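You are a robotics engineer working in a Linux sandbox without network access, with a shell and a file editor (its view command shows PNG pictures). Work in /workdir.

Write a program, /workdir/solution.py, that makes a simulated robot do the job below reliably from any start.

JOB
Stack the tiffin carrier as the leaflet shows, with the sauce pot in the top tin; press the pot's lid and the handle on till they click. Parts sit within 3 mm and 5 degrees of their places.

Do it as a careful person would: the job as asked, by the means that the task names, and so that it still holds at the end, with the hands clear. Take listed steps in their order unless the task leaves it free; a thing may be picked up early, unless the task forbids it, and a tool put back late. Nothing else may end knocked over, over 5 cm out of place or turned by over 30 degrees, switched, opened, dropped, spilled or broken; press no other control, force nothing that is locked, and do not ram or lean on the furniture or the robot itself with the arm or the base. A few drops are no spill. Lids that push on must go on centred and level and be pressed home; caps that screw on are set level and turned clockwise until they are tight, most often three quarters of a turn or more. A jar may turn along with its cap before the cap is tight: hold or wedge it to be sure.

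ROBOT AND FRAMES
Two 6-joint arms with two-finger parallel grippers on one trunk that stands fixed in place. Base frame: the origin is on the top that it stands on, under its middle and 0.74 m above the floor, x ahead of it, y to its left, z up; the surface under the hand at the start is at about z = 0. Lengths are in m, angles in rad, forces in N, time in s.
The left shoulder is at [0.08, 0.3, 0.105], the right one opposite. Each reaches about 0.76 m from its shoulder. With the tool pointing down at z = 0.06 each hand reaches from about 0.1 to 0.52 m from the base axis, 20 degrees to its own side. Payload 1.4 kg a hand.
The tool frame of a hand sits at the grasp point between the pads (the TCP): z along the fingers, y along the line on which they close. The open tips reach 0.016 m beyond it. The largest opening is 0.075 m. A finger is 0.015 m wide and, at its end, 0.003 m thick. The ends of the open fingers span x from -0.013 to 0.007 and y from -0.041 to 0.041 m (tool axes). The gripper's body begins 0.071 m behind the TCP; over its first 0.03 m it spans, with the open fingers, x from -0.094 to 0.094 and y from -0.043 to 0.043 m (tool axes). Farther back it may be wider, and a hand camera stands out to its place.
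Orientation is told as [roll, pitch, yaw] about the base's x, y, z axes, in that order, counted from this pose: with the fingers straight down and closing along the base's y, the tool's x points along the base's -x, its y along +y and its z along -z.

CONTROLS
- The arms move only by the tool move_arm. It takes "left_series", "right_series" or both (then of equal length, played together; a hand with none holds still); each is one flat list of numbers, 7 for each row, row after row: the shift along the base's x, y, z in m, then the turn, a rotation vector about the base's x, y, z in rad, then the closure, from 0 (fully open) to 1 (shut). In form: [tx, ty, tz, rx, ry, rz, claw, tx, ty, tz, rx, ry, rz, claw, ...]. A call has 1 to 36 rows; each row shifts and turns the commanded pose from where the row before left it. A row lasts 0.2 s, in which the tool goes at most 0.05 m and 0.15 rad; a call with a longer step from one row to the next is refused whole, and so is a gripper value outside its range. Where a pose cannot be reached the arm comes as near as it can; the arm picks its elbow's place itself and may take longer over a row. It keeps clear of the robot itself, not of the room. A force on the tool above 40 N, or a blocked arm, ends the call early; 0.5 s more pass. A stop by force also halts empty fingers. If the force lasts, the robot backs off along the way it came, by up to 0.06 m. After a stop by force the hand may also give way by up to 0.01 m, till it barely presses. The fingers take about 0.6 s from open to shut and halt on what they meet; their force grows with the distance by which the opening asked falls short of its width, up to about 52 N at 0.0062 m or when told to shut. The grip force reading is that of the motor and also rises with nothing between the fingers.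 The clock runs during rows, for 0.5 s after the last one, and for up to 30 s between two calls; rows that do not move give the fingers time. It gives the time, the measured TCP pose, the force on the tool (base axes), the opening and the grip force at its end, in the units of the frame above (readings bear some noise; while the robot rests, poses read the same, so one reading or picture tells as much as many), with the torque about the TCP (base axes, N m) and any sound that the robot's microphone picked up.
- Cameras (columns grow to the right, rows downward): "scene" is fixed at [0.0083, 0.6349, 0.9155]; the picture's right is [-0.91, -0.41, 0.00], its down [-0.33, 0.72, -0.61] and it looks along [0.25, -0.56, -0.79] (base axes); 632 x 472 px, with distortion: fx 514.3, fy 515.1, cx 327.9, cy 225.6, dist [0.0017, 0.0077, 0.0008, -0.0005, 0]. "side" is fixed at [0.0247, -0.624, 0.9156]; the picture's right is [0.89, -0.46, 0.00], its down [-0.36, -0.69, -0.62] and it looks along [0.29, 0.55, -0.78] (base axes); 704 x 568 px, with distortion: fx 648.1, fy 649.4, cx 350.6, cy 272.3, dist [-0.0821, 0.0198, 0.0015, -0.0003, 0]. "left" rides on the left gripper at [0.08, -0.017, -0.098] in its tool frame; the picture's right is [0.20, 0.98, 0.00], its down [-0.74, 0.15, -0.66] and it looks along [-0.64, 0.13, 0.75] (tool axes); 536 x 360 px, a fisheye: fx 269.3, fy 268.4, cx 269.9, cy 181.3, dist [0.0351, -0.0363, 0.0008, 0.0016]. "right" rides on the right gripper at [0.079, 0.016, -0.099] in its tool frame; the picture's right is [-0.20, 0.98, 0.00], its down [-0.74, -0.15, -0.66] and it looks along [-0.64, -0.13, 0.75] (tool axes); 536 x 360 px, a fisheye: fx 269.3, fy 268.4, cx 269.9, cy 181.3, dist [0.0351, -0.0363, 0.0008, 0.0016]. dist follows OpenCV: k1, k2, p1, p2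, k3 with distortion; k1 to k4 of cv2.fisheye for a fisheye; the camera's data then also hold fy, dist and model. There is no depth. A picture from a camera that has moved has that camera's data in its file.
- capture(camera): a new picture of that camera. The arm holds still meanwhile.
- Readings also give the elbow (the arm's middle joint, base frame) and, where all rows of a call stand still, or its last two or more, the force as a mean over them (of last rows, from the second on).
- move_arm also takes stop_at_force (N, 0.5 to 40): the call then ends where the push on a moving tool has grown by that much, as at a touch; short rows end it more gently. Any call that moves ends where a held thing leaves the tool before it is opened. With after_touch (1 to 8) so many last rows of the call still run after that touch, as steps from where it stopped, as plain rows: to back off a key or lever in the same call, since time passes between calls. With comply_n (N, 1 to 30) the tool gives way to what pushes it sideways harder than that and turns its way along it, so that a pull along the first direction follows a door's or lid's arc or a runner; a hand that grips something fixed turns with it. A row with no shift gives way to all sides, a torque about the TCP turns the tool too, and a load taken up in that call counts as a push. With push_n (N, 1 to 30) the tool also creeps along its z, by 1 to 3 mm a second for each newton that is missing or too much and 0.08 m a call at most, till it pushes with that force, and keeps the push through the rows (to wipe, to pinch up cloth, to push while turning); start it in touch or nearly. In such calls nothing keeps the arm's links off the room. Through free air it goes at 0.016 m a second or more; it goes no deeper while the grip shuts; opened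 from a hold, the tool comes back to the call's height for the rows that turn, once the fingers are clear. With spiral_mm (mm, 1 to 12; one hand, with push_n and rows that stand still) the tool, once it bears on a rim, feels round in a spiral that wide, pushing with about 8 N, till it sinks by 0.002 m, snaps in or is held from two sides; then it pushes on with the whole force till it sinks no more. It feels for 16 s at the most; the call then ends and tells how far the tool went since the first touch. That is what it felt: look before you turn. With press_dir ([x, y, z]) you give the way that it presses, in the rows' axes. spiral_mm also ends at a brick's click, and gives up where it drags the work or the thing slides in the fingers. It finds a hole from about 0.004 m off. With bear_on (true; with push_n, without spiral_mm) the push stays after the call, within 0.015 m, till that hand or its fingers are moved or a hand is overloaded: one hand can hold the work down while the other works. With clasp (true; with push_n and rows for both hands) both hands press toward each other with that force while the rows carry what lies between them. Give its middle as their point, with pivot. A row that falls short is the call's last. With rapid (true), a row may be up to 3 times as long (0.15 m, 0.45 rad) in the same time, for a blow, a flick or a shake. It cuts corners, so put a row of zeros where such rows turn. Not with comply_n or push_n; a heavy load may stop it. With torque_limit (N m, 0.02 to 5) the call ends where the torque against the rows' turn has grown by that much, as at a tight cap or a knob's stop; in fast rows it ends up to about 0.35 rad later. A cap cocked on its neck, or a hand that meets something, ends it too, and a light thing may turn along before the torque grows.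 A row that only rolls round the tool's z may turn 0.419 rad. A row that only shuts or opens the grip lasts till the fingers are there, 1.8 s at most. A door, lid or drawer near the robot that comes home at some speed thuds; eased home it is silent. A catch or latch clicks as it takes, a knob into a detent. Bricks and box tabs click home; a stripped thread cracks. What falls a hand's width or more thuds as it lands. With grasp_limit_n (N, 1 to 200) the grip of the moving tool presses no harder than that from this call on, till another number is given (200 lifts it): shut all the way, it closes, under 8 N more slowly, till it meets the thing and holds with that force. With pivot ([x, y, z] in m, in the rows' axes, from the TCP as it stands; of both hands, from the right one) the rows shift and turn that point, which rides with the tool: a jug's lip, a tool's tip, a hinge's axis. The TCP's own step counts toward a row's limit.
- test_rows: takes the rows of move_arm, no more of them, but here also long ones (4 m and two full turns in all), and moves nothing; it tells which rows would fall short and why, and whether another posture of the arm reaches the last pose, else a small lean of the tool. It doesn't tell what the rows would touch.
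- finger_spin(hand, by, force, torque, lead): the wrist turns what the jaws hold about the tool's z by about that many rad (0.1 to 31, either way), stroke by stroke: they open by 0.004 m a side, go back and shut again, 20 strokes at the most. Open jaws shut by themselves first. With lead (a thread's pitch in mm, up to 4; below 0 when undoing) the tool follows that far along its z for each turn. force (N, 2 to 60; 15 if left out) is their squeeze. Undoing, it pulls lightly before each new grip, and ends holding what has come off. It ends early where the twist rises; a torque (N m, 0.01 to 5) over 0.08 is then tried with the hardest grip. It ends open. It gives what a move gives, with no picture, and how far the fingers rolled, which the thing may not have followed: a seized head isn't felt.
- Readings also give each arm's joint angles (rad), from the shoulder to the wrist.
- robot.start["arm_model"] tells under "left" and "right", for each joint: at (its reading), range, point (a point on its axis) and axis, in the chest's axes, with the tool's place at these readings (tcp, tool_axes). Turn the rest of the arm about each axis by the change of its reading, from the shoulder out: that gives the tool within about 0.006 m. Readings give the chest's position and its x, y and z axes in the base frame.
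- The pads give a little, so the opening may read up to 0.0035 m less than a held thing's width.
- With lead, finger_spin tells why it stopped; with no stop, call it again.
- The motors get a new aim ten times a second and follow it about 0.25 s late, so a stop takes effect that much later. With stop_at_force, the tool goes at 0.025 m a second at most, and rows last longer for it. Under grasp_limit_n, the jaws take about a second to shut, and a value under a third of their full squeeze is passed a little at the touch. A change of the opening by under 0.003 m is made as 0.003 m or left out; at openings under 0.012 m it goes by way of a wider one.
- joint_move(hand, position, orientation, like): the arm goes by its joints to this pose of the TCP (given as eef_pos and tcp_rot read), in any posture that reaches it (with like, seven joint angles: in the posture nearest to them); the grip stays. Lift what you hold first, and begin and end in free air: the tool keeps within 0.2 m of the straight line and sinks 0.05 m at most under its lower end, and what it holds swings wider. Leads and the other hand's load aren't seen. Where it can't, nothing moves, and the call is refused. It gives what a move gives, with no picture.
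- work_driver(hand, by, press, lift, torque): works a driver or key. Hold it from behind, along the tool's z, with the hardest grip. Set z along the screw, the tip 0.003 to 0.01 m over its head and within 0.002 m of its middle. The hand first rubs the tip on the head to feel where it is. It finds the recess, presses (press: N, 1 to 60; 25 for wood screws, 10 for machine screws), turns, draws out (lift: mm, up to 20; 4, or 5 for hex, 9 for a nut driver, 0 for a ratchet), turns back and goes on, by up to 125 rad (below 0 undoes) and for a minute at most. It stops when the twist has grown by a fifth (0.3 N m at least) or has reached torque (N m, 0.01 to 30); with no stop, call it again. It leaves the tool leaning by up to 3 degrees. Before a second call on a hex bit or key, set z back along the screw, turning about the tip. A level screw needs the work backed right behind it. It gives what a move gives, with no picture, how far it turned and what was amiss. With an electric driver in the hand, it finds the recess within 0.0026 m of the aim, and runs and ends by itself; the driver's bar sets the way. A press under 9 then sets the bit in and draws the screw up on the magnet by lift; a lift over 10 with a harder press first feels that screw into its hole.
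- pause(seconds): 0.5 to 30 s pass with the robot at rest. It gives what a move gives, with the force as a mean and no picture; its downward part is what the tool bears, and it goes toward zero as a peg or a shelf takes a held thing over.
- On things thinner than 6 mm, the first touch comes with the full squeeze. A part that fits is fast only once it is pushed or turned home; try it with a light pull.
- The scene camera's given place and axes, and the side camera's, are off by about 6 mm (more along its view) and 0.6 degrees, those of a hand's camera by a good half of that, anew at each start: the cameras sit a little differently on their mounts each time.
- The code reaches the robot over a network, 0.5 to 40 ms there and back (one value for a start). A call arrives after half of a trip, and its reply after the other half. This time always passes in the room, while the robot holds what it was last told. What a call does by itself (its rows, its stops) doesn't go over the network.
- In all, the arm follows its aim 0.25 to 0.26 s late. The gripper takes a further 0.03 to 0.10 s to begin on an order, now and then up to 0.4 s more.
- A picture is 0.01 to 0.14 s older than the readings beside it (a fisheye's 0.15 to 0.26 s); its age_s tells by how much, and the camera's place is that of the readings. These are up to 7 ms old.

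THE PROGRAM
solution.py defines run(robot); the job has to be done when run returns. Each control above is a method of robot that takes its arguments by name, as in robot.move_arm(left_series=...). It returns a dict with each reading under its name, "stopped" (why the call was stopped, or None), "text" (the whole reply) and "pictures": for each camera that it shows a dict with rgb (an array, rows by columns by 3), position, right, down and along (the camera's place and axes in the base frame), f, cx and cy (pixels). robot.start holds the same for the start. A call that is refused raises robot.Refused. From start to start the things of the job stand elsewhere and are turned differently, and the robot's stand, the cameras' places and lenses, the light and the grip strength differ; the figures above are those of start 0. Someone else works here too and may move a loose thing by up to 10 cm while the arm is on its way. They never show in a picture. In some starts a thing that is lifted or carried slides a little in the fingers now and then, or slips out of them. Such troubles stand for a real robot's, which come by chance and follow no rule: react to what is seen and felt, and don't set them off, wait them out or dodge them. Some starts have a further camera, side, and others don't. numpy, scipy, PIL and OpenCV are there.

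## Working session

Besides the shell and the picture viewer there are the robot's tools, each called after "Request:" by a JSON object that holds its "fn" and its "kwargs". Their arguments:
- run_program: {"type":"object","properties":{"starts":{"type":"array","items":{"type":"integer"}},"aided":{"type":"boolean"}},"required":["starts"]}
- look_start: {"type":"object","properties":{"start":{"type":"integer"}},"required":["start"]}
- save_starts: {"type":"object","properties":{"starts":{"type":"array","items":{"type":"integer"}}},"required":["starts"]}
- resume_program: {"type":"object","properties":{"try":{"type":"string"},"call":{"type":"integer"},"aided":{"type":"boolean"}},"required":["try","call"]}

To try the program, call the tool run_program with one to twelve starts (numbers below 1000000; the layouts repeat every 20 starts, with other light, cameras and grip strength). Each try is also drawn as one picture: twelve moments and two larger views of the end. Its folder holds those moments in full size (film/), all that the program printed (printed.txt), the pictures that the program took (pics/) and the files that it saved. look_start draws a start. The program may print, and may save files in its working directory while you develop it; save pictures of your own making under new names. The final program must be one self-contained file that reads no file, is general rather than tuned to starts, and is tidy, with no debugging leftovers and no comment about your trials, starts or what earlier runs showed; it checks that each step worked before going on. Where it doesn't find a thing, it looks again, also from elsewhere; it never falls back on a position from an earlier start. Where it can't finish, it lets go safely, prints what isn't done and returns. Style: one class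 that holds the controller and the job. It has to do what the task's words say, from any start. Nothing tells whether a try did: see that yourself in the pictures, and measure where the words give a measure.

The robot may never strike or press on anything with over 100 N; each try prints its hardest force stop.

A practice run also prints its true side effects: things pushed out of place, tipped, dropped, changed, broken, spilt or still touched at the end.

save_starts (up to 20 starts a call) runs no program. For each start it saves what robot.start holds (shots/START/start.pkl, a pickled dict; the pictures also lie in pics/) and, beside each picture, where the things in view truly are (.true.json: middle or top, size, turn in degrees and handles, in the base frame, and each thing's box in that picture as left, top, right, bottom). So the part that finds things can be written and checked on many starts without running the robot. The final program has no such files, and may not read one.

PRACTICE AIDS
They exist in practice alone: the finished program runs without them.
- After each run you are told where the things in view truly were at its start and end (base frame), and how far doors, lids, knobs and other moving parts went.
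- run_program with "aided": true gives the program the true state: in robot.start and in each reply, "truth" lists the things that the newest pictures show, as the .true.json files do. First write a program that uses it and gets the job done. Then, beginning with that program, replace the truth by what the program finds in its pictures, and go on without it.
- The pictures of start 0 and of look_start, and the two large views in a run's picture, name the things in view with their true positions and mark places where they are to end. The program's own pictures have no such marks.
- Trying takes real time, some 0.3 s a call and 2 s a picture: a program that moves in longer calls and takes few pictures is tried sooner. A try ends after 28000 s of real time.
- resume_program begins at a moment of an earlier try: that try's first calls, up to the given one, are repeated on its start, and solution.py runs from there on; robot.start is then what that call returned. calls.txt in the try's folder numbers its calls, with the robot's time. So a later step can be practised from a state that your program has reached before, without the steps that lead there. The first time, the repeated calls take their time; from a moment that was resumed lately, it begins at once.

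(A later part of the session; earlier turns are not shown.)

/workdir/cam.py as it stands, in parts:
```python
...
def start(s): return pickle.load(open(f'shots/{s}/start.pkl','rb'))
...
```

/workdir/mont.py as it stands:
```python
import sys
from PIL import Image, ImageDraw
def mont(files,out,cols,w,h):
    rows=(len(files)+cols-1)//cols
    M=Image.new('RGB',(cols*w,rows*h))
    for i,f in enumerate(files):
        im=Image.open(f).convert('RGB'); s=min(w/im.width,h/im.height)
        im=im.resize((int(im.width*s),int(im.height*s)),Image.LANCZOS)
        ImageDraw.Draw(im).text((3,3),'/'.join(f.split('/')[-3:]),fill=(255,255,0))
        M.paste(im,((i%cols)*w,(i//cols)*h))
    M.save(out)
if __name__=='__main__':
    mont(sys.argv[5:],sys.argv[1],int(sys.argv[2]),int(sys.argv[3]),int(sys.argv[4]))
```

View /workdir/v/leaf0.png

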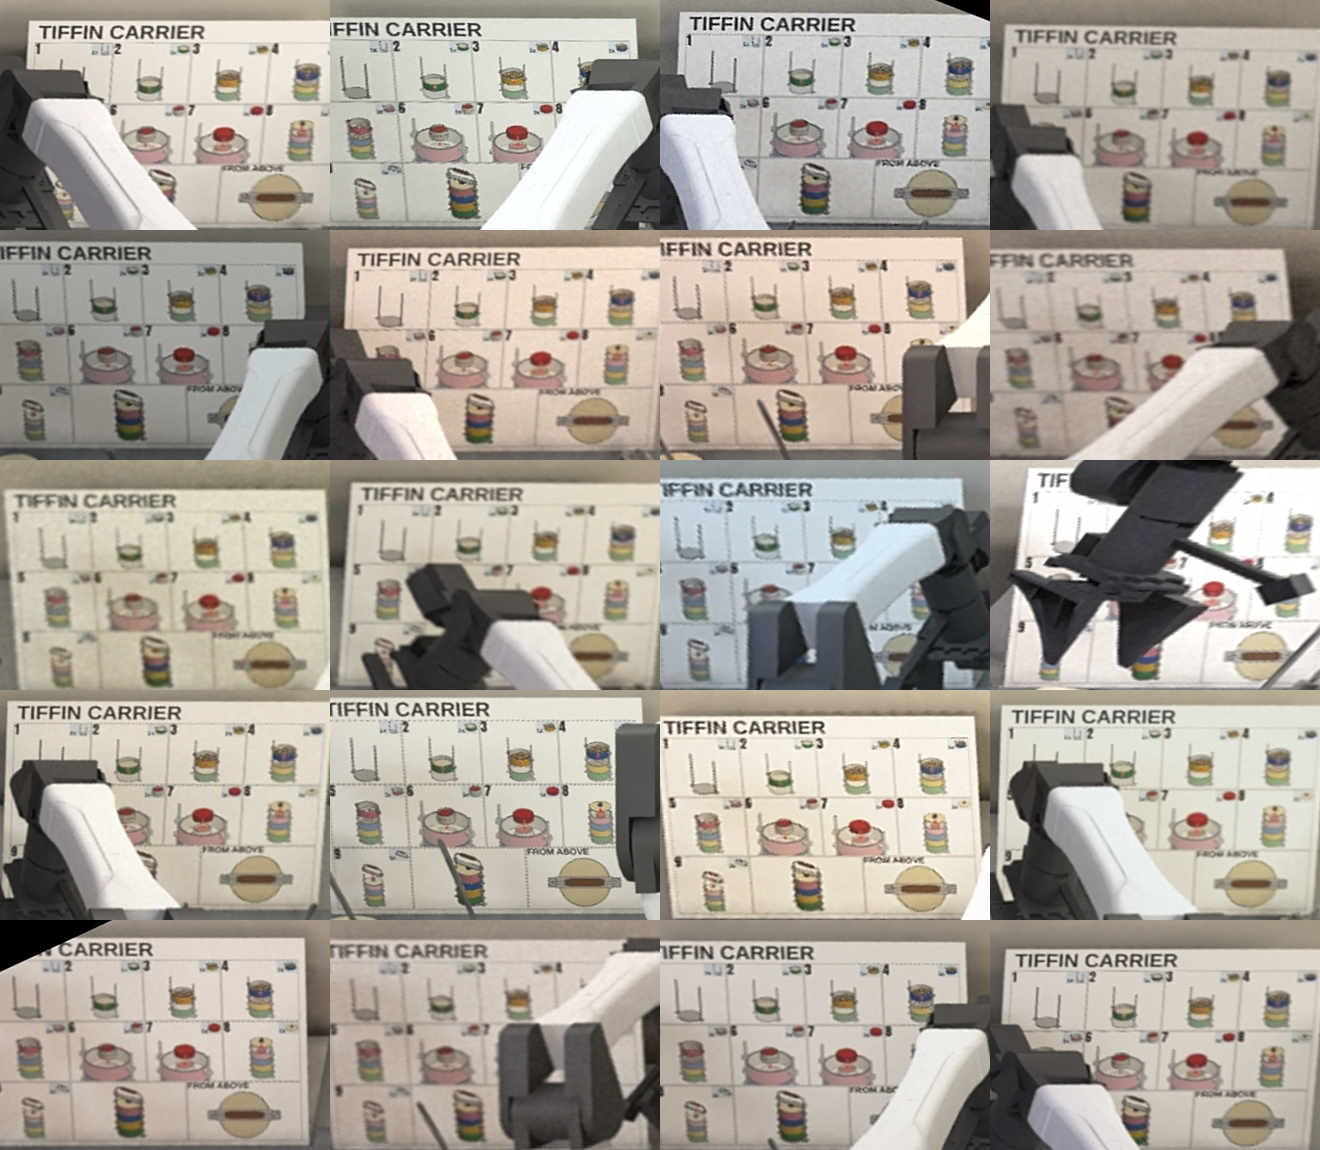

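View /workdir/v/leaf1.png

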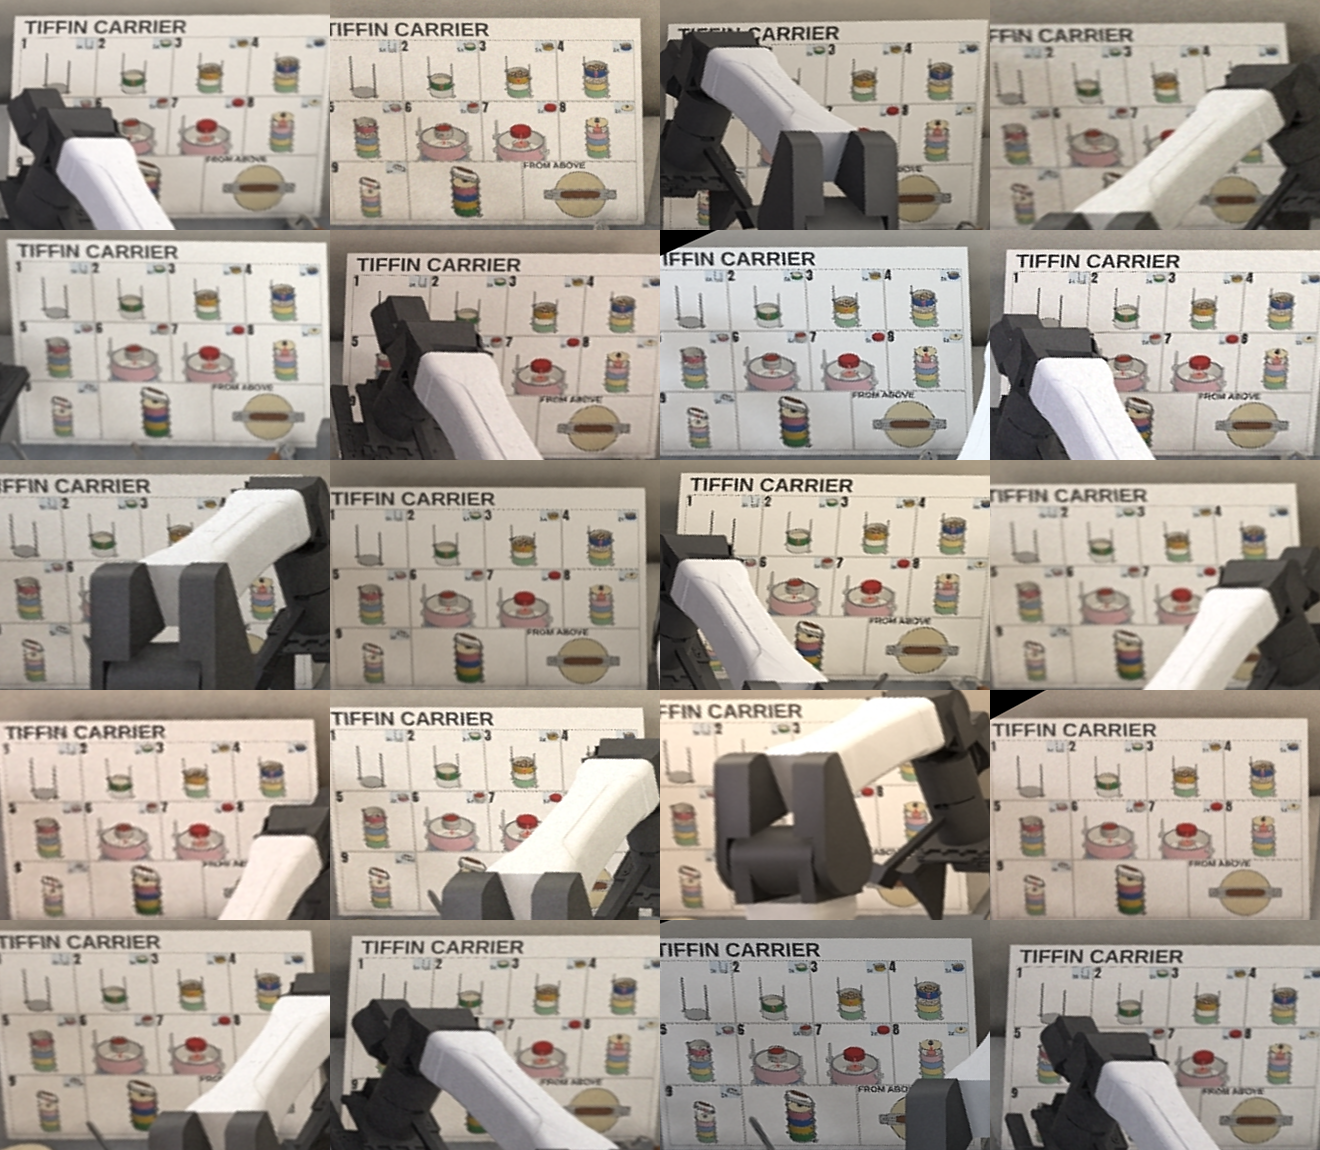

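```bash
cd /workdir; cat > solution.py <<'E'
import numpy as np, time
from scipy.spatial.transform import Rotation as Rot
R0=np.diag([-1.,1,-1])
def ori(rpy): return Rot.from_euler('xyz',rpy).as_matrix()@R0
def run(robot):
    r=robot.start
    print(r.keys()); print(r['truth'] if 'truth' in r else None)
    print([a for a in dir(robot) if not a.startswith('__')])
    def show(tag,r):
        print(tag,r['time'],r['right_eef_pos'],r['right_tcp_rot'],r['right_force'],r['right_joint angles'],list(r['pictures']),r['stopped'])
    t=time.time()
    r=robot.move_arm(right_series=[0,0,0.04,0,0,0,0]*4); show('up .16',r); print(r['text']); print(time.time()-t)
    print(r.keys())
    r=robot.move_arm(right_series=[0,0,0,0,0,0,0]*2); show('zero',r)
    r=robot.move_arm(right_series=[0,0,0,0,0,0,0]*2); show('zero',r)
    r=robot.pause(seconds=1); show('pause',r)
    for ax in range(3):
        for sg in (1,1,1,1,1,-1,-1,-1,-1,-1,-1):
            row=[0]*7; row[ax]=0.002*sg
            r=robot.move_arm(right_series=row); show(f'ax{ax} {sg}',r)
    r=robot.capture(camera='right'); print(r['text']); print(r.keys())
    r=robot.test_rows(right_series=[0.3,0,0.3,0,0,0,0]); print(r)
E
```

```text
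(no output)
```

Request:
{"fn": "run_program", "kwargs": {"starts": [0], "aided": true}}

```text
start 0: the program ran to its end; ended at 28 s after 39 calls; force stops 0; side effects: none; picture: runs/002_start0/film.png
truly, at the start (base frame, m): green tiffin tin middle [0.45, -0.392, 0.031], turned 4.0 degrees; yellow tiffin tin middle [0.196, 0.04, 0.031], turned 124.0 degrees; blue tiffin tin middle [0.214, -0.206, 0.031], turned 107.0 degrees; pink tiffin tin middle [0.494, 0.386, 0.03], turned -26.0 degrees; white sauce pot middle [0.314, 0.426, 0.02], turned 136.0 degrees; cream tiffin cover middle [0.42, 0.165, 0.022], turned -90.0 degrees; red pot lid middle [0.405, -0.259, 0.016], turned 136.0 degrees; tiffin handle middle [0.403, -0.16, 0.037], turned 0.0 degrees; tiffin frame middle [0.355, 0.0, 0.113], turned -90.0 degrees; grey drying board middle [0.335, 0.0, 0.004], turned -90.0 degrees; tiffin carrier leaflet middle [0.587, 0.0, 0.133], turned -90.0 degrees; label feeder middle [0.271, -0.65, 0.038], turned -90.0 degrees; delivery label middle [0.245, -0.65, 0.075], turned -90.0 degrees
truly, at the end (base frame, m): green tiffin tin middle [0.45, -0.392, 0.031], turned 4.0 degrees; yellow tiffin tin middle [0.196, 0.04, 0.031], turned 124.0 degrees; blue tiffin tin middle [0.214, -0.206, 0.031], turned 107.0 degrees; pink tiffin tin middle [0.494, 0.386, 0.03], turned -26.0 degrees; white sauce pot middle [0.314, 0.426, 0.02], turned 136.0 degrees; cream tiffin cover middle [0.42, 0.165, 0.022], turned -90.0 degrees; red pot lid middle [0.405, -0.259, 0.016], turned 136.0 degrees; tiffin handle middle [0.403, -0.16, 0.037], turned 0.0 degrees; tiffin frame middle [0.355, 0.0, 0.113], turned -90.0 degrees; grey drying board middle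 [0.335, 0.0, 0.004], turned -90.0 degrees; tiffin carrier leaflet middle [0.587, 0.0, 0.133], turned -90.0 degrees; label feeder middle [0.271, -0.65, 0.038], turned -90.0 degrees; delivery label middle [0.245, -0.65, 0.075], turned -90.0 degrees
 short: row 1 (row 1: joint 4 at its end (1 is at the shoulder); short by 0.414 m and 0.0 rad; no clear posture reaches the last pose from here)', 'right hand would fall short': 'row 1 (row 1: joint 4 at its end (1 is at the shoulder); short by 0.414 m and 0.0 rad; no clear posture reaches the last pose from here)', 'truth': [{'name': 'green tiffin tin', 'centre': [0.45, -0.392, 0.031], 'size': [0.155, 0.111, 0.045], 'yaw': 4.0, 'tilt': 0, 'foot_top_z': [0.008, 0.053], 'handles': [[0.453, -0.445, 0.046]]}, {'name': 'yellow tiffin tin', 'centre': [0.196, 0.04, 0.031], 'size': [0.155, 0.111, 0.045], 'yaw': 124.0, 'tilt': 0, 'foot_top_z': [0.008, 0.053], 'handles': [[0.24, 0.07, 0.046]]}, {'name': 'blue tiffin tin', 'centre': [0.214, -0.206, 0.031], 'size': [0.155, 0.111, 0.045], 'yaw': 107.0, 'tilt': 0, 'foot_top_z': [0.008, 0.053], 'handles': [[0.265, -0.19, 0.046]]}, {'name': 'pink tiffin tin', 'centre': [0.494, 0.386, 0.03], 'size': [0.155, 0.111, 0.045], 'yaw': -26.0, 'tilt': 10, 'foot_top_z': [-0.008, 0.068], 'handles': [[0.473, 0.338, 0.049]]}, {'name': 'white sauce pot', 'centre': [0.314, 0.426, 0.02], 'size': [0.045, 0.045, 0.027], 'yaw': 136.0, 'tilt': 23, 'foot_top_z': [-0.005, 0.045]}, {'name': 'cream tiffin cover', 'centre': [0.42, 0.165, 0.022], 'size': [0.11, 0.11, 0.028], 'yaw': -90.0, 'tilt': 0, 'foot_top_z': [0.008, 0.036], 'handles': [[0.42, 0.165, 0.027]]}, {'name': 'red pot lid', 'centre': [0.405, -0.259, 0.016], 'size': [0.049, 0.049, 0.016], 'yaw': 136.0, 'tilt': 0, 'foot_top_z': [0.008, 0.024]}, {'name': 'tiffin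 handle', 'centre': [0.403, -0.16, 0.037], 'size': [0.155, 0.026, 0.057], 'yaw': 0.0, 'tilt': 0, 'foot_top_z': [0.008, 0.065], 'handles': [[0.403, -0.16, 0.056]]}, {'name': 'tiffin frame', 'centre': [0.355, 0.0, 0.113], 'size': [0.156, 0.112, 0.209], 'yaw': -90.0, 'tilt': 0, 'foot_top_z': [0.008, 0.217], 'handles': [[0.355, -0.068, 0.158]]}, {'name': 'grey drying board', 'centre': [0.335, 0.0, 0.004], 'size': [0.84, 0.31, 0.008], 'yaw': -90.0, 'tilt': 0, 'foot_top_z': [0.0, 0.008]}, {'name': 'tiffin carrier leaflet', 'centre': [0.587, 0.0, 0.133], 'size': [0.42, 0.193, 0.265], 'yaw': -90.0, 'tilt': 0, 'foot_top_z': [0.0, 0.265]}, {'name': 'label feeder', 'centre': [0.271, -0.65, 0.038], 'size': [0.12, 0.118, 0.075], 'yaw': -90.0, 'tilt': 0, 'foot_top_z': [0.0, 0.075]}, {'name': 'delivery label', 'centre': [0.245, -0.65, 0.075], 'size': [0.076, 0.114, 0.0], 'yaw': -90.0, 'tilt': 0, 'foot_top_z': [0.075, 0.076]}], 'pictures': {}}
```

Request:
{"fn": "look_start", "kwargs": {"start": 1}}

```text
time: 0.0
left_eef_pos: [0.3968, 0.2974, 0.1167]
left_tcp_rot: [-0.002, 0.023, 0.0]
left_force: [-1.2, 0.7, 0.0]
left_torque: [-0.01, 0.0, -0.02]
left_finger_gap: 0.0751
left_finger_force: 0.0
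left_joint angles: [0.005, 0.449, 0.0, 1.311, 1.405, 1.569, 0.005]
left_elbow: [0.194, 0.299, 0.3431]
right_eef_pos: [0.3981, -0.2972, 0.1205]
right_tcp_rot: [0.002, 0.028, 0.002]
right_force: [0.7, 0.3, -0.8]
right_torque: [0.03, -0.01, 0.01]
right_finger_gap: 0.0751
right_finger_force: 0.1
right_joint angles: [0.007, 0.461, 0.0, 1.279, 1.429, 1.567, 0.005]
right_elbow: [0.1968, -0.299, 0.3419]
chest position: [-0.0001, -0.0001, 0.1048]
chest axes: [[1.0, 0.0, 0.0], [0.0, 1.0, 0.0], [0.0, 0.0, 1.0]]
pictures: runs/003_start1/pics/000_scene.png, runs/003_start1/pics/000_right.png, runs/003_start1/pics/000_left.png, runs/003_start1/pics/000_side.png
```

```bash
cd /workdir; ls runs/002_start0 runs/002_start0/pics | head -40; cut -c1-260 runs/002_start0/printed.txt; head -20 runs/002_start0/calls.txt
```

```text
runs/002_start0:
calls.txt
film
film.png
pics
printed.txt
solution.py

runs/002_start0/pics:
000_left.json
000_left.png
000_right.json
000_right.png
000_scene.json
000_scene.png
000_side.json
000_side.png
043_right.json
043_right.png
dict_keys(['stopped', 'text', 'time', 'left_eef_pos', 'left_tcp_rot', 'left_force', 'left_torque', 'left_finger_gap', 'left_finger_force', 'left_joint angles', 'left_elbow', 'right_eef_pos', 'right_tcp_rot', 'right_force', 'right_torque', 'right_finger_gap', '
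[{'name': 'green tiffin tin', 'centre': [0.45, -0.392, 0.031], 'size': [0.155, 0.111, 0.045], 'yaw': 4.0, 'tilt': 0, 'foot_top_z': [0.008, 0.053], 'handles': [[0.453, -0.445, 0.046]]}, {'name': 'yellow tiffin tin', 'centre': [0.196, 0.04, 0.031], 'size': [0.15
['Refused', '_answer', '_n', 'start']
up .16 0.8 [0.397, -0.2965, 0.1464] [0.004, 0.023, 0.002] [-2.1, -0.6, -2.1] [0.007, 0.466, 0.0, 1.168, 1.532, 1.567, 0.005] [] None
time: 0.8
left_eef_pos: [0.3974, 0.2964, 0.1129]
left_tcp_rot: [-0.003, 0.023, -0.002]
left_force: [0.6, 0.1, -0.2]
left_torque: [0.02, -0.02, -0.02]
left_finger_gap: 0.075
left_finger_force: 0.1
left_joint angles: [0.007, 0.45, 0.0, 1.325, 1.391, 1.566, 0.007]
left_elbow: [0.1951, 0.299, 0.343]
right_eef_pos: [0.397, -0.2965, 0.1464]
right_tcp_rot: [0.004, 0.023, 0.002]
right_force: [-2.1, -0.6, -2.1]
right_torque: [-0.01, -0.02, -0.02]
right_finger_gap: 0.075
right_finger_force: 0.0
right_joint angles: [0.007, 0.466, 0.0, 1.168, 1.532, 1.567, 0.005]
right_elbow: [0.199, -0.299, 0.3411]
right hand out of reach, approached as far as the arm can: row 1 (row 1: joint 4 at its end (1 is at the shoulder); short by 0.015 m and 0.0 rad)
right joints allow a turn about the tool's z of: [2.094, -2.094]
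chest position: [-0.0002, 0.0001, 0.105]
chest axes: [[1.0, 0.0, 0.0], [0.0, 1.0, 0.0], [0.0, 0.0, 1.0]]
0.4104149341583252
dict_keys(['stopped', 'text', 'time', 'left_eef_pos', 'left_tcp_rot', 'left_force', 'left_torque', 'left_finger_gap', 'left_finger_force', 'left_joint angles', 'left_elbow', 'right_eef_pos', 'right_tcp_rot', 'right_force', 'right_torque', 'right_finger_gap', '
zero 1.7 [0.3973, -0.2964, 0.1463] [0.004, 0.023, 0.002] [-0.9, -0.6, -0.3] [0.007, 0.466, 0.0, 1.168, 1.531, 1.567, 0.005] [] None
zero 2.6 [0.3973, -0.2964, 0.1463] [0.004, 0.023, 0.002] [0.2, 0.0, 0.1] [0.007, 0.466, 0.0, 1.168, 1.531, 1.567, 0.005] [] None
pause 4.1 [0.3974, -0.2964, 0.1463] [0.004, 0.023, 0.002] [-0.2, 0.4, -1.2] [0.007, 0.466, 0.0, 1.168, 1.531, 1.567, 0.005] [] None
ax0 1 4.8 [0.4005, -0.2969, 0.1455] [0.003, 0.019, 0.0] [0.7, 0.0, 0.0] [0.005, 0.476, 0.0, 1.155, 1.531, 1.567, 0.005] [] None
ax0 1 5.5 [0.4025, -0.2972, 0.1448] [0.003, 0.017, 0.0] [2.6, 0.7, 0.7] [0.005, 0.482, 0.0, 1.15, 1.527, 1.567, 0.003] [] None
ax0 1 6.2 [0.4021, -0.2966, 0.1441] [0.003, 0.019, 0.002] [-1.2, -0.7, 0.1] [0.007, 0.482, 0.0, 1.15, 1.527, 1.567, 0.005] [] None
ax0 1 7.0 [0.4044, -0.2971, 0.144] [0.003, 0.017, 0.002] [-1.1, -0.3, -0.7] [0.005, 0.49, 0.0, 1.14, 1.529, 1.567, 0.003] [] None
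ax0 1 7.7 [0.4061, -0.297, 0.1431] [0.003, 0.016, 0.002] [-0.7, -0.3, -0.7] [0.007, 0.497, 0.0, 1.131, 1.529, 1.567, 0.003] [] None
ax0 -1 8.4 [0.4051, -0.2966, 0.1425] [0.004, 0.021, 0.004] [0.4, -0.3, -0.1] [0.007, 0.496, 0.0, 1.136, 1.529, 1.567, 0.005] [] None
ax0 -1 9.1 [0.4035, -0.2969, 0.1418] [0.004, 0.024, 0.002] [-0.6, -0.3, 0.3] [0.007, 0.492, 0.0, 1.147, 1.527, 1.567, 0.003] [] None
ax0 -1 9.8 [0.4027, -0.2966, 0.1425] [0.004, 0.024, 0.003] [0.9, -0.6, -0.6] [0.007, 0.49, 0.0, 1.147, 1.529, 1.567, 0.005] [] None
ax0 -1 10.5 [0.4007, -0.2966, 0.1434] [0.004, 0.026, 0.002] [0.5, 0.1, -0.1] [0.007, 0.483, 0.0, 1.154, 1.531, 1.567, 0.005] [] None
ax0 -1 11.3 [0.399, -0.2971, 0.1433] [0.004, 0.028, 0.001] [1.1, -0.4, 0.1] [0.007, 0.476, 0.0, 1.164, 1.529, 1.567, 0.005] [] None
ax0 -1 12.0 [0.3962, -0.297, 0.144] [0.004, 0.028, 0.001] [0.3, -0.7, -0.3] [0.007, 0.464, 0.0, 1.18, 1.525, 1.567, 0.005] [] None
ax1 1 12.7 [0.3963, -0.2961, 0.144] [0.004, 0.028, 0.001] [0.5, 0.0, 0.3] [0.009, 0.464, 0.0, 1.18, 1.525, 1.567, 0.007] [] None
ax1 1 13.4 [0.3962, -0.2941, 0.1439] [0.004, 0.028, 0.001] [1.7, -0.3, 0.1] [0.014, 0.463, 0.0, 1.182, 1.524, 1.567, 0.012] [] None
ax1 1 14.1 [0.3956, -0.2925, 0.1437] [0.004, 0.028, 0.001] [0.2, -0.5, -0.7] [0.017, 0.463, 0.0, 1.183, 1.524, 1.567, 0.016] [] None
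ax1 1 14.8 [0.396, -0.2907, 0.1437] [0.004, 0.028, 0.001] [0.5, 1.0, -0.1] [0.023, 0.464, 0.0, 1.182, 1.524, 1.567, 0.021] [] None
ax1 1 15.6 [0.3958, -0.2881, 0.1437] [0.004, 0.028, 0.001] [-2.0, -0.3, -0.8] [0.03, 0.464, 0.0, 1.182, 1.525, 1.566, 0.028] [] None
ax1 -1 16.3 [0.396, -0.2891, 0.1439] [0.003, 0.026, 0.002] [0.5, -0.8, 0.7] [0.028, 0.463, 0.0, 1.182, 1.524, 1.567, 0.026] [] None
ax1 -1 17.0 [0.3959, -0.2905, 0.1437] [0.004, 0.028, 0.0] [1.7, 0.0, 0.1] [0.023, 0.463, 0.0, 1.183, 1.524, 1.567, 0.023] [] None
ax1 -1 17.7 [0.3957, -0.2921, 0.1438] [0.004, 0.028, 0.0] [-0.4, 1.1, -0.6] [0.019, 0.463, 0.0, 1.183, 1.524, 1.567, 0.019] [] None
ax1 -1 18.4 [0.3955, -0.2937, 0.1439] [0.004, 0.03, 0.0] [0.3, -0.8, 0.0] [0.016, 0.463, 0.0, 1.183, 1.525, 1.567, 0.014] [] None
ax1 -1 19.1 [0.3953, -0.2957, 0.1437] [0.004, 0.028, 0.0] [0.3, -0.9, 0.4] [0.009, 0.459, 0.0, 1.189, 1.522, 1.567, 0.009] [] None
ax1 -1 19.9 [0.3951, -0.2981, 0.1438] [0.004, 0.028, 0.0] [1.0, -0.2, -1.1] [0.003, 0.459, 0.0, 1.189, 1.522, 1.567, 0.003] [] None
ax2 1 20.6 [0.395, -0.2983, 0.1453] [0.004, 0.028, 0.0] [0.3, -0.7, -0.6] [0.002, 0.459, 0.0, 1.182, 1.527, 1.567, 0.003] [] None
ax2 1 21.3 [0.395, -0.2986, 0.1454] [0.004, 0.028, 0.0] [-0.2, -0.4, 0.3] [0.002, 0.459, 0.0, 1.182, 1.527, 1.567, 0.002] [] None
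ax2 1 22.0 [0.3942, -0.2984, 0.1457] [0.004, 0.03, 0.0] [-0.5, -0.5, -0.7] [0.002, 0.459, 0.0, 1.182, 1.532, 1.567, 0.002] [] None
ax2 1 22.7 [0.3943, -0.2984, 0.1457] [0.004, 0.03, 0.0] [-0.6, -0.2, 0.3] [0.002, 0.459, 0.0, 1.182, 1.531, 1.567, 0.002] [] None
ax2 1 23.4 [0.3949, -0.2988, 0.1483] [0.007, 0.021, -0.002] [1.8, 0.1, 1.2] [0.0, 0.454, 0.0, 1.178, 1.531, 1.564, 0.002] [] None
ax2 -1 24.2 [0.3949, -0.2984, 0.1481] [0.004, 0.021, 0.002] [-0.9, -1.1, -0.6] [0.003, 0.454, 0.0, 1.178, 1.531, 1.567, 0.002] [] None
ax2 -1 24.9 [0.3946, -0.2983, 0.1459] [0.005, 0.021, 0.0] [-1.2, 0.5, 0.1] [0.002, 0.452, 0.0, 1.189, 1.524, 1.566, 0.002] [] None
ax2 -1 25.6 [0.3939, -0.2985, 0.1426] [0.005, 0.025, 0.0] [1.2, 0.1, 0.5] [0.002, 0.45, 0.0, 1.206, 1.511, 1.566, 0.002] [] None
ax2 -1 26.3 [0.3934, -0.2983, 0.1414] [0.005, 0.026, 0.0] [0.7, 0.6, -0.2] [0.003, 0.449, 0.0, 1.213, 1.506, 1.566, 0.002] [] None
ax2 -1 27.0 [0.3953, -0.2984, 0.1406] [0.006, 0.021, 0.0] [1.4, -0.6, 0.4] [0.002, 0.449, 0.0, 1.215, 1.499, 1.566, 0.002] [] None
ax2 -1 27.8 [0.3947, -0.298, 0.1372] [0.005, 0.024, 0.0] [1.4, -0.2, 0.8] [0.003, 0.449, 0.0, 1.23, 1.487, 1.566, 0.002] [] None
taken
dict_keys(['stopped', 'text', 'taken', 'truth', 'pictures'])
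{'stopped': None, 'text': 'right hand would fall short: row 1 (row 1: joint 4 at its end (1 is at the shoulder); short by 0.414 m and 0.0 rad; no clear posture reaches the last pose from here)', 'right hand would fall short': 'row 1 (row 1: joint 4 at its end 
1 0.8 s move_arm
2 1.7 s move_arm
3 2.6 s move_arm
4 4.1 s pause
5 4.8 s move_arm
6 5.5 s move_arm
7 6.2 s move_arm
8 7.0 s move_arm
9 7.7 s move_arm
10 8.4 s move_arm
11 9.1 s move_arm
12 9.8 s move_arm
13 10.5 s move_arm
14 11.3 s move_arm
15 12.0 s move_arm
16 12.7 s move_arm
17 13.4 s move_arm
18 14.1 s move_arm
19 14.8 s move_arm
20 15.6 s move_arm
```

View /workdir/runs/003_start1/pics/000_scene.png

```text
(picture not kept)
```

```bash
cd /workdir; cat > kin.py <<'E'
import numpy as np
from scipy.spatial.transform import Rotation as Rot
R0=np.diag([-1.,1,-1])
def ori(rpy): return Rot.from_euler('xyz',rpy).as_matrix()@R0
def Rx(a): c,s=np.cos(a),np.sin(a); return np.array([[1,0,0],[0,c,-s],[0,s,c]])
def Ry(a): c,s=np.cos(a),np.sin(a); return np.array([[c,0,s],[0,1,0],[-s,0,c]])
def Rz(a): c,s=np.cos(a),np.sin(a); return np.array([[c,-s,0],[s,c,0],[0,0,1]])
L1,L2,BEND,L3,TOOL=0.264,0.2522,0.2402,0.074,np.array([0.044,0,0.1663])
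LO=np.array([-2.58,-1.536,0.035,-1.536,-1.536,-2.059]); HI=np.array([2.58,2.059,3.054,1.536,1.536,2.059])
SIDE={'left':1,'right':-1}
def canon(hand,j):
    s=-SIDE[hand]
    return np.array([s*j[0],j[1],j[3],j[4],s*(j[5]-np.pi/2),s*j[6]])
def fk(hand,q,full=False):
    B=Rz(q[0]); sh=np.array([0.06,0.3*SIDE[hand],0.105])+B@[0.02,0,0]
    el=sh+B@Ry(q[1])@[0,0,L1]; wr=el+B@Ry(q[1]+q[2]-BEND)@[0,0,L2]
    A=B@Ry(q[1]+q[2]+q[3]); W=wr+A@[0,0,L3]
    R=A@Rx(q[4])@Rz(q[5])
    p=W+R@TOOL
    return (p,R,[sh,el,wr,W]) if full else (p,R)
def ik(hand,p,R):
    W=p-R@TOOL-np.array([0.06,0.3*SIDE[hand],0.105])
    a=np.arctan2(W[1],W[0]); M=Rz(a).T@R
    q5=-np.arcsin(np.clip(M[1,2],-1,1)); S=np.arctan2(M[0,2],M[2,2])
    if S<-0.5: S+=2*np.pi
    q6=np.arctan2(M[1,0],M[1,1])
    r=np.hypot(W[0],W[1])-0.02-L3*np.sin(S); z=W[2]-L3*np.cos(S)
    c=(r*r+z*z-L1**2-L2**2)/(2*L1*L2)
    if abs(c)>1: return None
    e=np.arccos(c); q2=np.arctan2(r,z)-np.arctan2(L2*np.sin(e),L1+L2*c); q3=e+BEND
    return np.array([a,q2,q3,S-q2-q3,q5,q6])
def margin(q): return -9 if q is None else min((q-LO).min(),(HI-q).min())
def lean(head,ang):
    return Rz(head)@Ry(-ang)@R0
E
cat > t.py <<'E'
from kin import *; from cam import *
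for s in range(3):
    d=start(s)
    for h in SIDE:
        q=canon(h,d[h+'_joint angles']); p,R=fk(h,q); R2=ori(d[h+'_tcp_rot'])
        print(h,(p-d[h+'_eef_pos']).round(4),Rot.from_matrix(R@R2.T).as_rotvec().round(4),(ik(h,p,R)-q).round(4))
print('min lean')
for h in SIDE:
  for fx,fy in ((0.355,0),(0.405,0),(0.355,.1),(0.405,.1)):
    for z in (0.235,0.275):
      out=[]
      for head in (0,30,45,60,75,90):
        for side in (1,-1):
          hd=np.radians(head)*-SIDE[h]
          p=np.array([fx,fy,z])+Rz(hd)@[0,-SIDE[h]*side*0.053,0]
          ok=[l for l in range(0,90) if margin(ik(h,p,lean(hd,np.radians(l))))>0.06]
          out.append('%d%s:%s'%(head,'n' if side>0 else 'f',ok[0] if ok else '-'))
      print(h,fx,fy,z,' '.join(out))
E
python3 t.py
```

```text
left [-0.0004  0.     -0.0003] [-0.0006  0.0014  0.    ] [-0. -0.  0. -0.  0. -0.]
right [-0.0002  0.0001 -0.0003] [-0.0004  0.0014  0.    ] [-0. -0.  0. -0.  0. -0.]
left [ 0.      0.0004 -0.0002] [ 0.0003  0.0004 -0.    ] [-0. -0.  0. -0.  0. -0.]
right [ 0.0003  0.0004 -0.0002] [ 0.0017 -0.0006 -0.    ] [ 0. -0.  0. -0. -0.  0.]
left [ 0.0001 -0.0003 -0.0001] [ 0.0003 -0.0006 -0.    ] [ 0. -0.  0. -0. -0.  0.]
right [-0.0006 -0.0001  0.0001] [-0.0007  0.0014 -0.002 ] [ 0. -0.  0. -0. -0.  0.]
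min lean
left 0.355 0 0.235 0n:41 0f:27 30n:28 30f:24 45n:26 45f:25 60n:24 60f:28 75n:24 75f:33 90n:27 90f:41
left 0.355 0 0.275 0n:51 0f:37 30n:36 30f:31 45n:33 45f:33 60n:31 60f:36 75n:32 75f:41 90n:36 90f:50
left 0.405 0 0.235 0n:44 0f:30 30n:32 30f:28 45n:29 45f:30 60n:28 60f:34 75n:28 75f:40 90n:32 90f:51
left 0.405 0 0.275 0n:53 0f:38 30n:39 30f:35 45n:36 45f:37 60n:35 60f:42 75n:36 75f:48 90n:42 90f:59
left 0.355 0.1 0.235 0n:28 0f:21 30n:21 30f:20 45n:20 45f:22 60n:20 60f:25 75n:22 75f:31 90n:28 90f:44
left 0.355 0.1 0.275 0n:37 0f:30 30n:29 30f:28 45n:28 45f:30 60n:28 60f:34 75n:32 75f:41 90n:43 90f:57
left 0.405 0.1 0.235 0n:30 0f:23 30n:23 30f:23 45n:22 45f:26 60n:23 60f:30 75n:25 75f:38 90n:34 90f:55
left 0.405 0.1 0.275 0n:39 0f:31 30n:31 30f:31 45n:30 45f:34 60n:31 60f:39 75n:35 75f:48 90n:49 90f:67
right 0.355 0 0.235 0n:41 0f:27 30n:28 30f:24 45n:26 45f:25 60n:24 60f:28 75n:24 75f:33 90n:27 90f:41
right 0.355 0 0.275 0n:51 0f:37 30n:36 30f:31 45n:33 45f:33 60n:31 60f:36 75n:32 75f:41 90n:36 90f:50
right 0.405 0 0.235 0n:44 0f:30 30n:32 30f:28 45n:29 45f:30 60n:28 60f:34 75n:28 75f:40 90n:32 90f:51
right 0.405 0 0.275 0n:53 0f:38 30n:39 30f:35 45n:36 45f:37 60n:35 60f:42 75n:36 75f:48 90n:42 90f:59
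right 0.355 0.1 0.235 0n:65 0f:40 30n:43 30f:33 45n:38 45f:34 60n:35 60f:37 75n:33 75f:42 90n:34 90f:50
right 0.355 0.1 0.275 0n:72 0f:50 30n:50 30f:40 45n:45 45f:41 60n:42 60f:44 75n:40 75f:49 90n:42 90f:57
right 0.405 0.1 0.235 0n:67 0f:43 30n:47 30f:39 45n:42 45f:40 60n:39 60f:44 75n:39 75f:50 90n:40 90f:60
right 0.405 0.1 0.275 0n:73 0f:52 30n:54 30f:46 45n:49 45f:47 60n:46 60f:51 75n:46 75f:57 90n:48 90f:66
```

```bash
cd /workdir; cat > base.py <<'E'
import pickle, time
CAMP={'left':np.array([0.08,-0.017,-0.098]),'right':np.array([0.079,0.016,-0.099])}
CAMR={'left':np.array([[0.20,0.98,0],[-0.74,0.15,-0.66],[-0.64,0.13,0.75]]).T,'right':np.array([[-0.20,0.98,0],[-0.74,-0.15,-0.66],[-0.64,-0.13,0.75]]).T}
for h in CAMR: CAMR[h]=Rot.from_matrix(CAMR[h]).as_matrix()
class B:
    def __init__(s,robot):
        s.robot=robot; s.r=robot.start; s.claw={'left':0,'right':0}; s.log=[]
        s.cmd={h:s.pose(h) for h in SIDE}
    def pose(s,h): return np.array(s.r[h+'_eef_pos']),ori(s.r[h+'_tcp_rot'])
    def q(s,h): return canon(h,s.r[h+'_joint angles'])
    def rows(s,h,poses,**kw):
        out=[]; p,R=s.cmd[h]
        for p2,R2 in poses:
            out.append([*(p2-p),*Rot.from_matrix(R2@R.T).as_rotvec(),s.claw[h]]); p,R=p2,R2
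        for i in range(0,len(out),36):
            s.r=s.robot.move_arm(**{h+'_series':[float(x) for r in out[i:i+36] for x in r]},**kw)
            ex=[l for l in s.r['text'].split('\n') if not l.startswith(('left_','right_','chest','time')) and 'joints allow' not in l]
            if ex or s.r['stopped']: print('   !',h,ex,s.r['stopped'])
        s.cmd[h]=(p,R)
    def joints(s,h,q1):
        q0=ik(h,*s.cmd[h]); n=1
        while True:
            P=[fk(h,q0+(q1-q0)*t) for t in np.linspace(0,1,n+1)]
            if all(np.linalg.norm(a[0]-b[0])<0.04 and Rot.from_matrix(a[1]@b[1].T).magnitude()<0.13 for a,b in zip(P,P[1:])): break
            n+=1
        s.rows(h,P[1:]+[P[-1]])
        p,R=s.pose(h); print(h,'err',(1000*(p-P[-1][0])).round(1),np.degrees(Rot.from_matrix(R@P[-1][1].T).as_rotvec()).round(1),(s.q(h)-q1).round(3),s.r[h+'_force'])
    def line(s,h,p1,R1,step=0.02,**kw):
        p0,R0_=s.cmd[h]; w=Rot.from_matrix(R1@R0_.T).as_rotvec()
        n=int(max(np.linalg.norm(p1-p0)/step,np.linalg.norm(w)/0.1))+1
        s.rows(h,[(p0+(p1-p0)*t,Rot.from_rotvec(w*t).as_matrix()@R0_) for t in np.linspace(0,1,n+1)[1:]],**kw)
    def grip(s,h,gap,**kw):
        s.claw[h]=float(np.clip(1-gap/0.075,0,1)); s.rows(h,[s.cmd[h]],**kw)
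    def snap(s,cam,tag=''):
        r=s.robot.capture(camera=cam); c=r['pictures'][cam]
        s.log.append(dict(tag=tag,cam=cam,pic=c,truth=r.get('truth'),r={k:v for k,v in s.r.items() if k not in('pictures','text')}))
        pickle.dump(s.log,open('log.pkl','wb')); return c
def hand_pts(p,R):
    P=np.array([[0,.04,.016],[0,-.04,.016],[-.094,.045,-.071],[-.094,-.045,-.071],[.1,0.02,-.085],[.1,-0.02,-.085],[0,.06,-.07],[0,-.06,-.07],[-.044,0,-.14],[-.044,0,-.2],[0,0.04,-.03],[0,-0.04,-.03],[0.04,0,-.11]])
    return p+P@R.T
def view(h,target,eye,ok,up=(0,-0.35)):
    best=None
    d=np.array(target)-eye; d/=np.linalg.norm(d)
    c=np.array([up[0],up[1],1.]); c/=np.linalg.norm(c)
    M=Rot.align_vectors([d],[c])[0].as_matrix()
    for a in np.linspace(0,2*np.pi,48,endpoint=False):
        R=Rot.from_rotvec(d*a).as_matrix()@M@CAMR[h].T; p=eye-R@CAMP[h]
        q=ik(h,p,R); m=margin(q)
        if m>0.05 and ok(hand_pts(p,R)):
            sc=min(m,0.3)-0.1*abs(q[4])-0.1*abs(q[5])
            if best is None or sc>best[0]: best=(sc,q)
    return None if best is None else best[1]
E
cat > e1.py <<'E'
def run(robot):
    b=B(robot); T={t['name']:np.array(t['centre']) for t in robot.start['truth']}
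    F=T['tiffin frame']; Lf=T['tiffin carrier leaflet']
    def ok(P):
        if P[:,2].min()<0.08: return False
        for sy in (1,-1):
            if ((np.hypot(P[:,0]-F[0],P[:,1]-F[1]-sy*.068)<0.04)&(P[:,2]<0.245)).any(): return False
        if ((abs(P[:,1]-Lf[1])<0.24)&(P[:,0]>Lf[0]-0.12+P[:,2]*0.5)&(P[:,2]<0.3)).any(): return False
        return True
    HOME={h:np.array([0,0.0,1.1,1.3,0,0.]) for h in SIDE}
    for h in SIDE: b.joints(h,HOME[h]); print(fk(h,HOME[h])[0])
    def look(h,tag,t,offs):
        for o in offs:
            for k in (1,1.2,1.4,1.7):
                q=view(h,t,np.array(t)+np.array(o)*k,ok)
                if q is not None: break
            if q is None: print('no view',tag,o); continue
            mid=HOME[h].copy(); mid[[0,4,5]]=q[[0,4,5]]
            b.joints(h,mid); b.joints(h,q); b.snap(h,tag); print(tag,o,k); b.joints(h,mid)
    look('right','handle',T['tiffin handle'],[(0,-0.12,0.12),(-0.12,-0.02,0.12),(-0.02,-0.03,0.16)])
    look('right','green',T['green tiffin tin'],[(-0.03,0,0.16),(-0.12,0.02,0.12)])
    look('right','lid',T['red pot lid'],[(-0.1,-0.05,0.1)])
    look('right','tips',[F[0],F[1]-.068,0.2],[(-0.06,-0.1,0.03),(-0.1,-0.05,0.06)])
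    look('right','frame',[F[0],F[1],0.05],[(-0.12,-0.14,0.14),(-0.05,-0.05,0.3)])
    look('right','leaflet',Lf,[(-0.2,-0.1,0.2)])
    b.joints('right',HOME['right'])
    look('left','pink',T['pink tiffin tin'],[(-0.03,0,0.16),(-0.12,0.02,0.12)])
    look('left','pot',T['white sauce pot'],[(-0.03,0,0.14),(-0.1,-0.05,0.1)])
    look('left','cover',T['cream tiffin cover'],[(-0.08,0.1,0.1)])
    look('left','yellow',T['yellow tiffin tin'],[(0,0.08,0.15)])
    b.joints('left',HOME['left'])
    b.snap('scene');b.snap('side')
E
cat kin.py base.py e1.py > solution.py
```

```text
(no output)
```

Request:
{"fn": "run_program", "kwargs": {"starts": [2], "aided": true}}

```text
start 2: the program ran to its end; ended at 128 s after 74 calls; force stops 0; side effects: none; picture: runs/004_start2/film.png
truly, at the start (base frame, m): green tiffin tin middle [0.534, -0.379, 0.031], turned -179.0 degrees; yellow tiffin tin middle [0.244, 0.064, 0.031], turned 98.0 degrees; blue tiffin tin middle [0.234, -0.11, 0.031], turned 167.0 degrees; pink tiffin tin middle [0.409, 0.354, 0.031], turned 2.0 degrees; white sauce pot middle [0.36, 0.244, 0.022], turned -32.0 degrees; cream tiffin cover middle [0.47, 0.165, 0.022], turned -90.0 degrees; red pot lid middle [0.345, -0.286, 0.016], turned -118.0 degrees; tiffin handle middle [0.453, -0.16, 0.037], turned 0.0 degrees; tiffin frame middle [0.405, 0.0, 0.113], turned -90.0 degrees; grey drying board middle [0.385, 0.0, 0.004], turned -90.0 degrees; label feeder middle [0.321, -0.65, 0.038], turned -90.0 degrees; delivery label middle [0.295, -0.65, 0.075], turned -90.0 degrees; tiffin carrier leaflet middle [0.637, 0.0, 0.133], turned -90.0 degrees
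truly, at the end (base frame, m): green tiffin tin middle [0.534, -0.379, 0.031], turned -179.0 degrees; yellow tiffin tin middle [0.244, 0.064, 0.031], turned 98.0 degrees; blue tiffin tin middle [0.234, -0.11, 0.031], turned 167.0 degrees; pink tiffin tin middle [0.455, 0.313, 0.031], turned 2.0 degrees; white sauce pot middle [0.36, 0.244, 0.022], turned -32.0 degrees; cream tiffin cover middle [0.47, 0.165, 0.022], turned -90.0 degrees; red pot lid middle [0.345, -0.286, 0.016], turned -118.0 degrees; tiffin handle middle [0.453, -0.16, 0.037], turned 0.0 degrees; tiffin frame middle [0.405, 0.0, 0.113], turned -90.0 degrees; grey drying board middle [0.385, 0.0, 0.004], turned -90.0 degrees; delivery label middle [0.295, -0.65, 0.075], turned -90.0 degrees
 [-0.3, 0.1, 0.7]
right err [0.1 2.5 0.5] [-0.3  0.  -0. ] [ 0.007  0.012 -0.029  0.015  0.009  0.003] [-0.1, 0.9, -0.3]
leaflet (-0.2, -0.1, 0.2) 1
right err [ 2.5 -0.6 -1.8] [ 0.   0.3 -0.1] [-0.004  0.007  0.    -0.001 -0.003 -0.002] [0.1, -0.3, 0.6]
right err [0.2 0.4 1.7] [ 0.2  0.2 -0. ] [ 0.002  0.01  -0.021  0.014  0.     0.003] [-0.3, -0.2, -1.1]
left err [ 0.3 -0.5 -1.6] [-0.4 -0.   0.3] [-0.    -0.002  0.008 -0.005  0.    -0.009] [0.1, -0.4, -0.1]
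left err [-0.2  2.9  1.8] [ 0.1 -0.3  0.1] [ 0.007 -0.01   0.007 -0.005 -0.003  0.005] [0.0, -0.3, 0.4]
pink (-0.03, 0, 0.16) 1.2
left err [-0.8  1.8 -1.7] [-0.   0.2  0.1] [ 0.007 -0.005  0.012 -0.003  0.002  0.001] [-0.3, -0.1, -0.6]
left err [ 1.  -0.5 -0.3] [ 0.3 -0.  -0.1] [-0.004  0.     0.001 -0.003 -0.005  0.003] [0.5, -0.2, 0.7]
left err [ 0.3  0.4 -1.6] [ 0.1  0.1 -0. ] [ 0.001  0.003  0.004 -0.003 -0.002  0.003] [0.3, 0.0, 0.0]
pink (-0.12, 0.02, 0.12) 1.2
left err [ 1.1  0.1 -0.4] [ 0.1  0.  -0.1] [-0.001  0.002  0.001 -0.003  0.     0.003] [0.6, 0.4, -0.8]
left err [ 1.  -0.9 -0.2] [ 0.   0.2 -0. ] [-0.004  0.007 -0.007  0.006 -0.004 -0.002] [-1.2, 0.6, -1.7]
left err [-0.4  0.1  1.5] [ 0.2 -0.5  0.1] [-0.001 -0.01   0.004 -0.005 -0.002 -0.002] [0.2, 0.0, 0.3]
pot (-0.03, 0, 0.14) 1.4
left err [-0.4 -1.5 -2.1] [-0.  -0.  -0.1] [-0.006 -0.009  0.021 -0.014 -0.004 -0.002] [0.1, -0.2, -1.6]
left err [ 0.5 -0.9  2.8] [-0.3 -0.2 -0. ] [ 0.     0.007 -0.018  0.007  0.002 -0.003] [0.2, 0.0, -0.1]
left err [ 1.4 -0.8  2.3] [ 0.1 -0.3 -0.1] [-0.002  0.002 -0.009  0.003 -0.003  0.001] [0.1, 0.1, 0.8]
pot (-0.1, -0.05, 0.1) 1.4
left err [ 1.6  0.5 -1.2] [-0.2  0.1 -0.1] [ 0.008 -0.002  0.007 -0.008  0.011  0.004] [-1.1, 0.4, -1.3]
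left err [ 1.2  0.2 -0.3] [0.  0.  0.2] [ 0.     0.005 -0.004  0.    -0.003 -0.001] [-0.2, 0.2, -0.8]
left err [ 2.8 -0.5  0.5] [ 0.  -0.3  0.1] [-0.002  0.006 -0.008 -0.003 -0.001 -0.001] [-0.1, -0.2, -0.1]
cover (-0.08, 0.1, 0.1) 1.2
left err [-0.4 -1.8  0.9] [-0.  -0.2 -0.1] [-0.006  0.    -0.002  0.    -0.001 -0.003] [-0.1, -0.6, -0.3]
left err [ 1.  -2.8  0.7] [-0.2  0.   0.1] [-0.     0.009 -0.011 -0.001  0.003 -0.003] [-0.6, 0.7, 0.8]
left err [ 3.  -1.8  1.6] [ 0.  -0.5  0. ] [-0.     0.008 -0.014  0.002 -0.008  0.   ] [0.2, 0.7, -0.5]
yellow (0, 0.08, 0.15) 1.2
left err [ 1.4  0.2 -1.4] [-0.1  0.4 -0.2] [ 0.01   0.     0.005 -0.003  0.013  0.004] [-0.2, 0.1, -0.3]
left err [1.2 1.1 1.2] [ 0.3 -0.1 -0.2] [ 0.002  0.007 -0.011  0.004  0.002  0.007] [-0.2, -0.3, 0.9]
```

```bash
cd /workdir; ls runs/004_start2 runs/004_start2/pics | head -60; grep -v err runs/004_start2/printed.txt; P=$(ls runs/004_start2/pics/*_right.png | tail -n +2); python3 mont.py v/a.png 2 938 630 $(echo $P | cut -d' ' -f1-6); python3 mont.py v/b.png 2 938 630 $(echo $P | cut -d' ' -f7-12)
```

```text
runs/004_start2:
calls.txt
film
film.png
log.pkl
pics
printed.txt
solution.py

runs/004_start2/pics:
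000_left.json
000_left.png
000_right.json
000_right.png
000_scene.json
000_scene.png
000_side.json
000_side.png
006_right.json
006_right.png
011_right.json
011_right.png
016_right.json
016_right.png
021_right.json
021_right.png
026_right.json
026_right.png
031_right.json
031_right.png
036_right.json
036_right.png
041_right.json
041_right.png
046_right.json
046_right.png
051_right.json
051_right.png
056_right.json
056_right.png
063_left.json
063_left.png
068_left.json
068_left.png
073_left.json
073_left.png
078_left.json
078_left.png
083_left.json
083_left.png
087_left.json
087_left.png
091_scene.json
091_scene.png
092_side.json
092_side.png
[0.40096346 0.3        0.32666686]
[ 0.40096346 -0.3         0.32666686]
handle (0, -0.12, 0.12) 1
handle (-0.12, -0.02, 0.12) 1
handle (-0.02, -0.03, 0.16) 1.2
green (-0.03, 0, 0.16) 1.2
green (-0.12, 0.02, 0.12) 1.2
lid (-0.1, -0.05, 0.1) 1.4
tips (-0.06, -0.1, 0.03) 1
tips (-0.1, -0.05, 0.06) 1
frame (-0.12, -0.14, 0.14) 1
frame (-0.05, -0.05, 0.3) 1
leaflet (-0.2, -0.1, 0.2) 1
pink (-0.03, 0, 0.16) 1.2
pink (-0.12, 0.02, 0.12) 1.2
pot (-0.03, 0, 0.14) 1.4
pot (-0.1, -0.05, 0.1) 1.4
cover (-0.08, 0.1, 0.1) 1.2
yellow (0, 0.08, 0.15) 1.2
```

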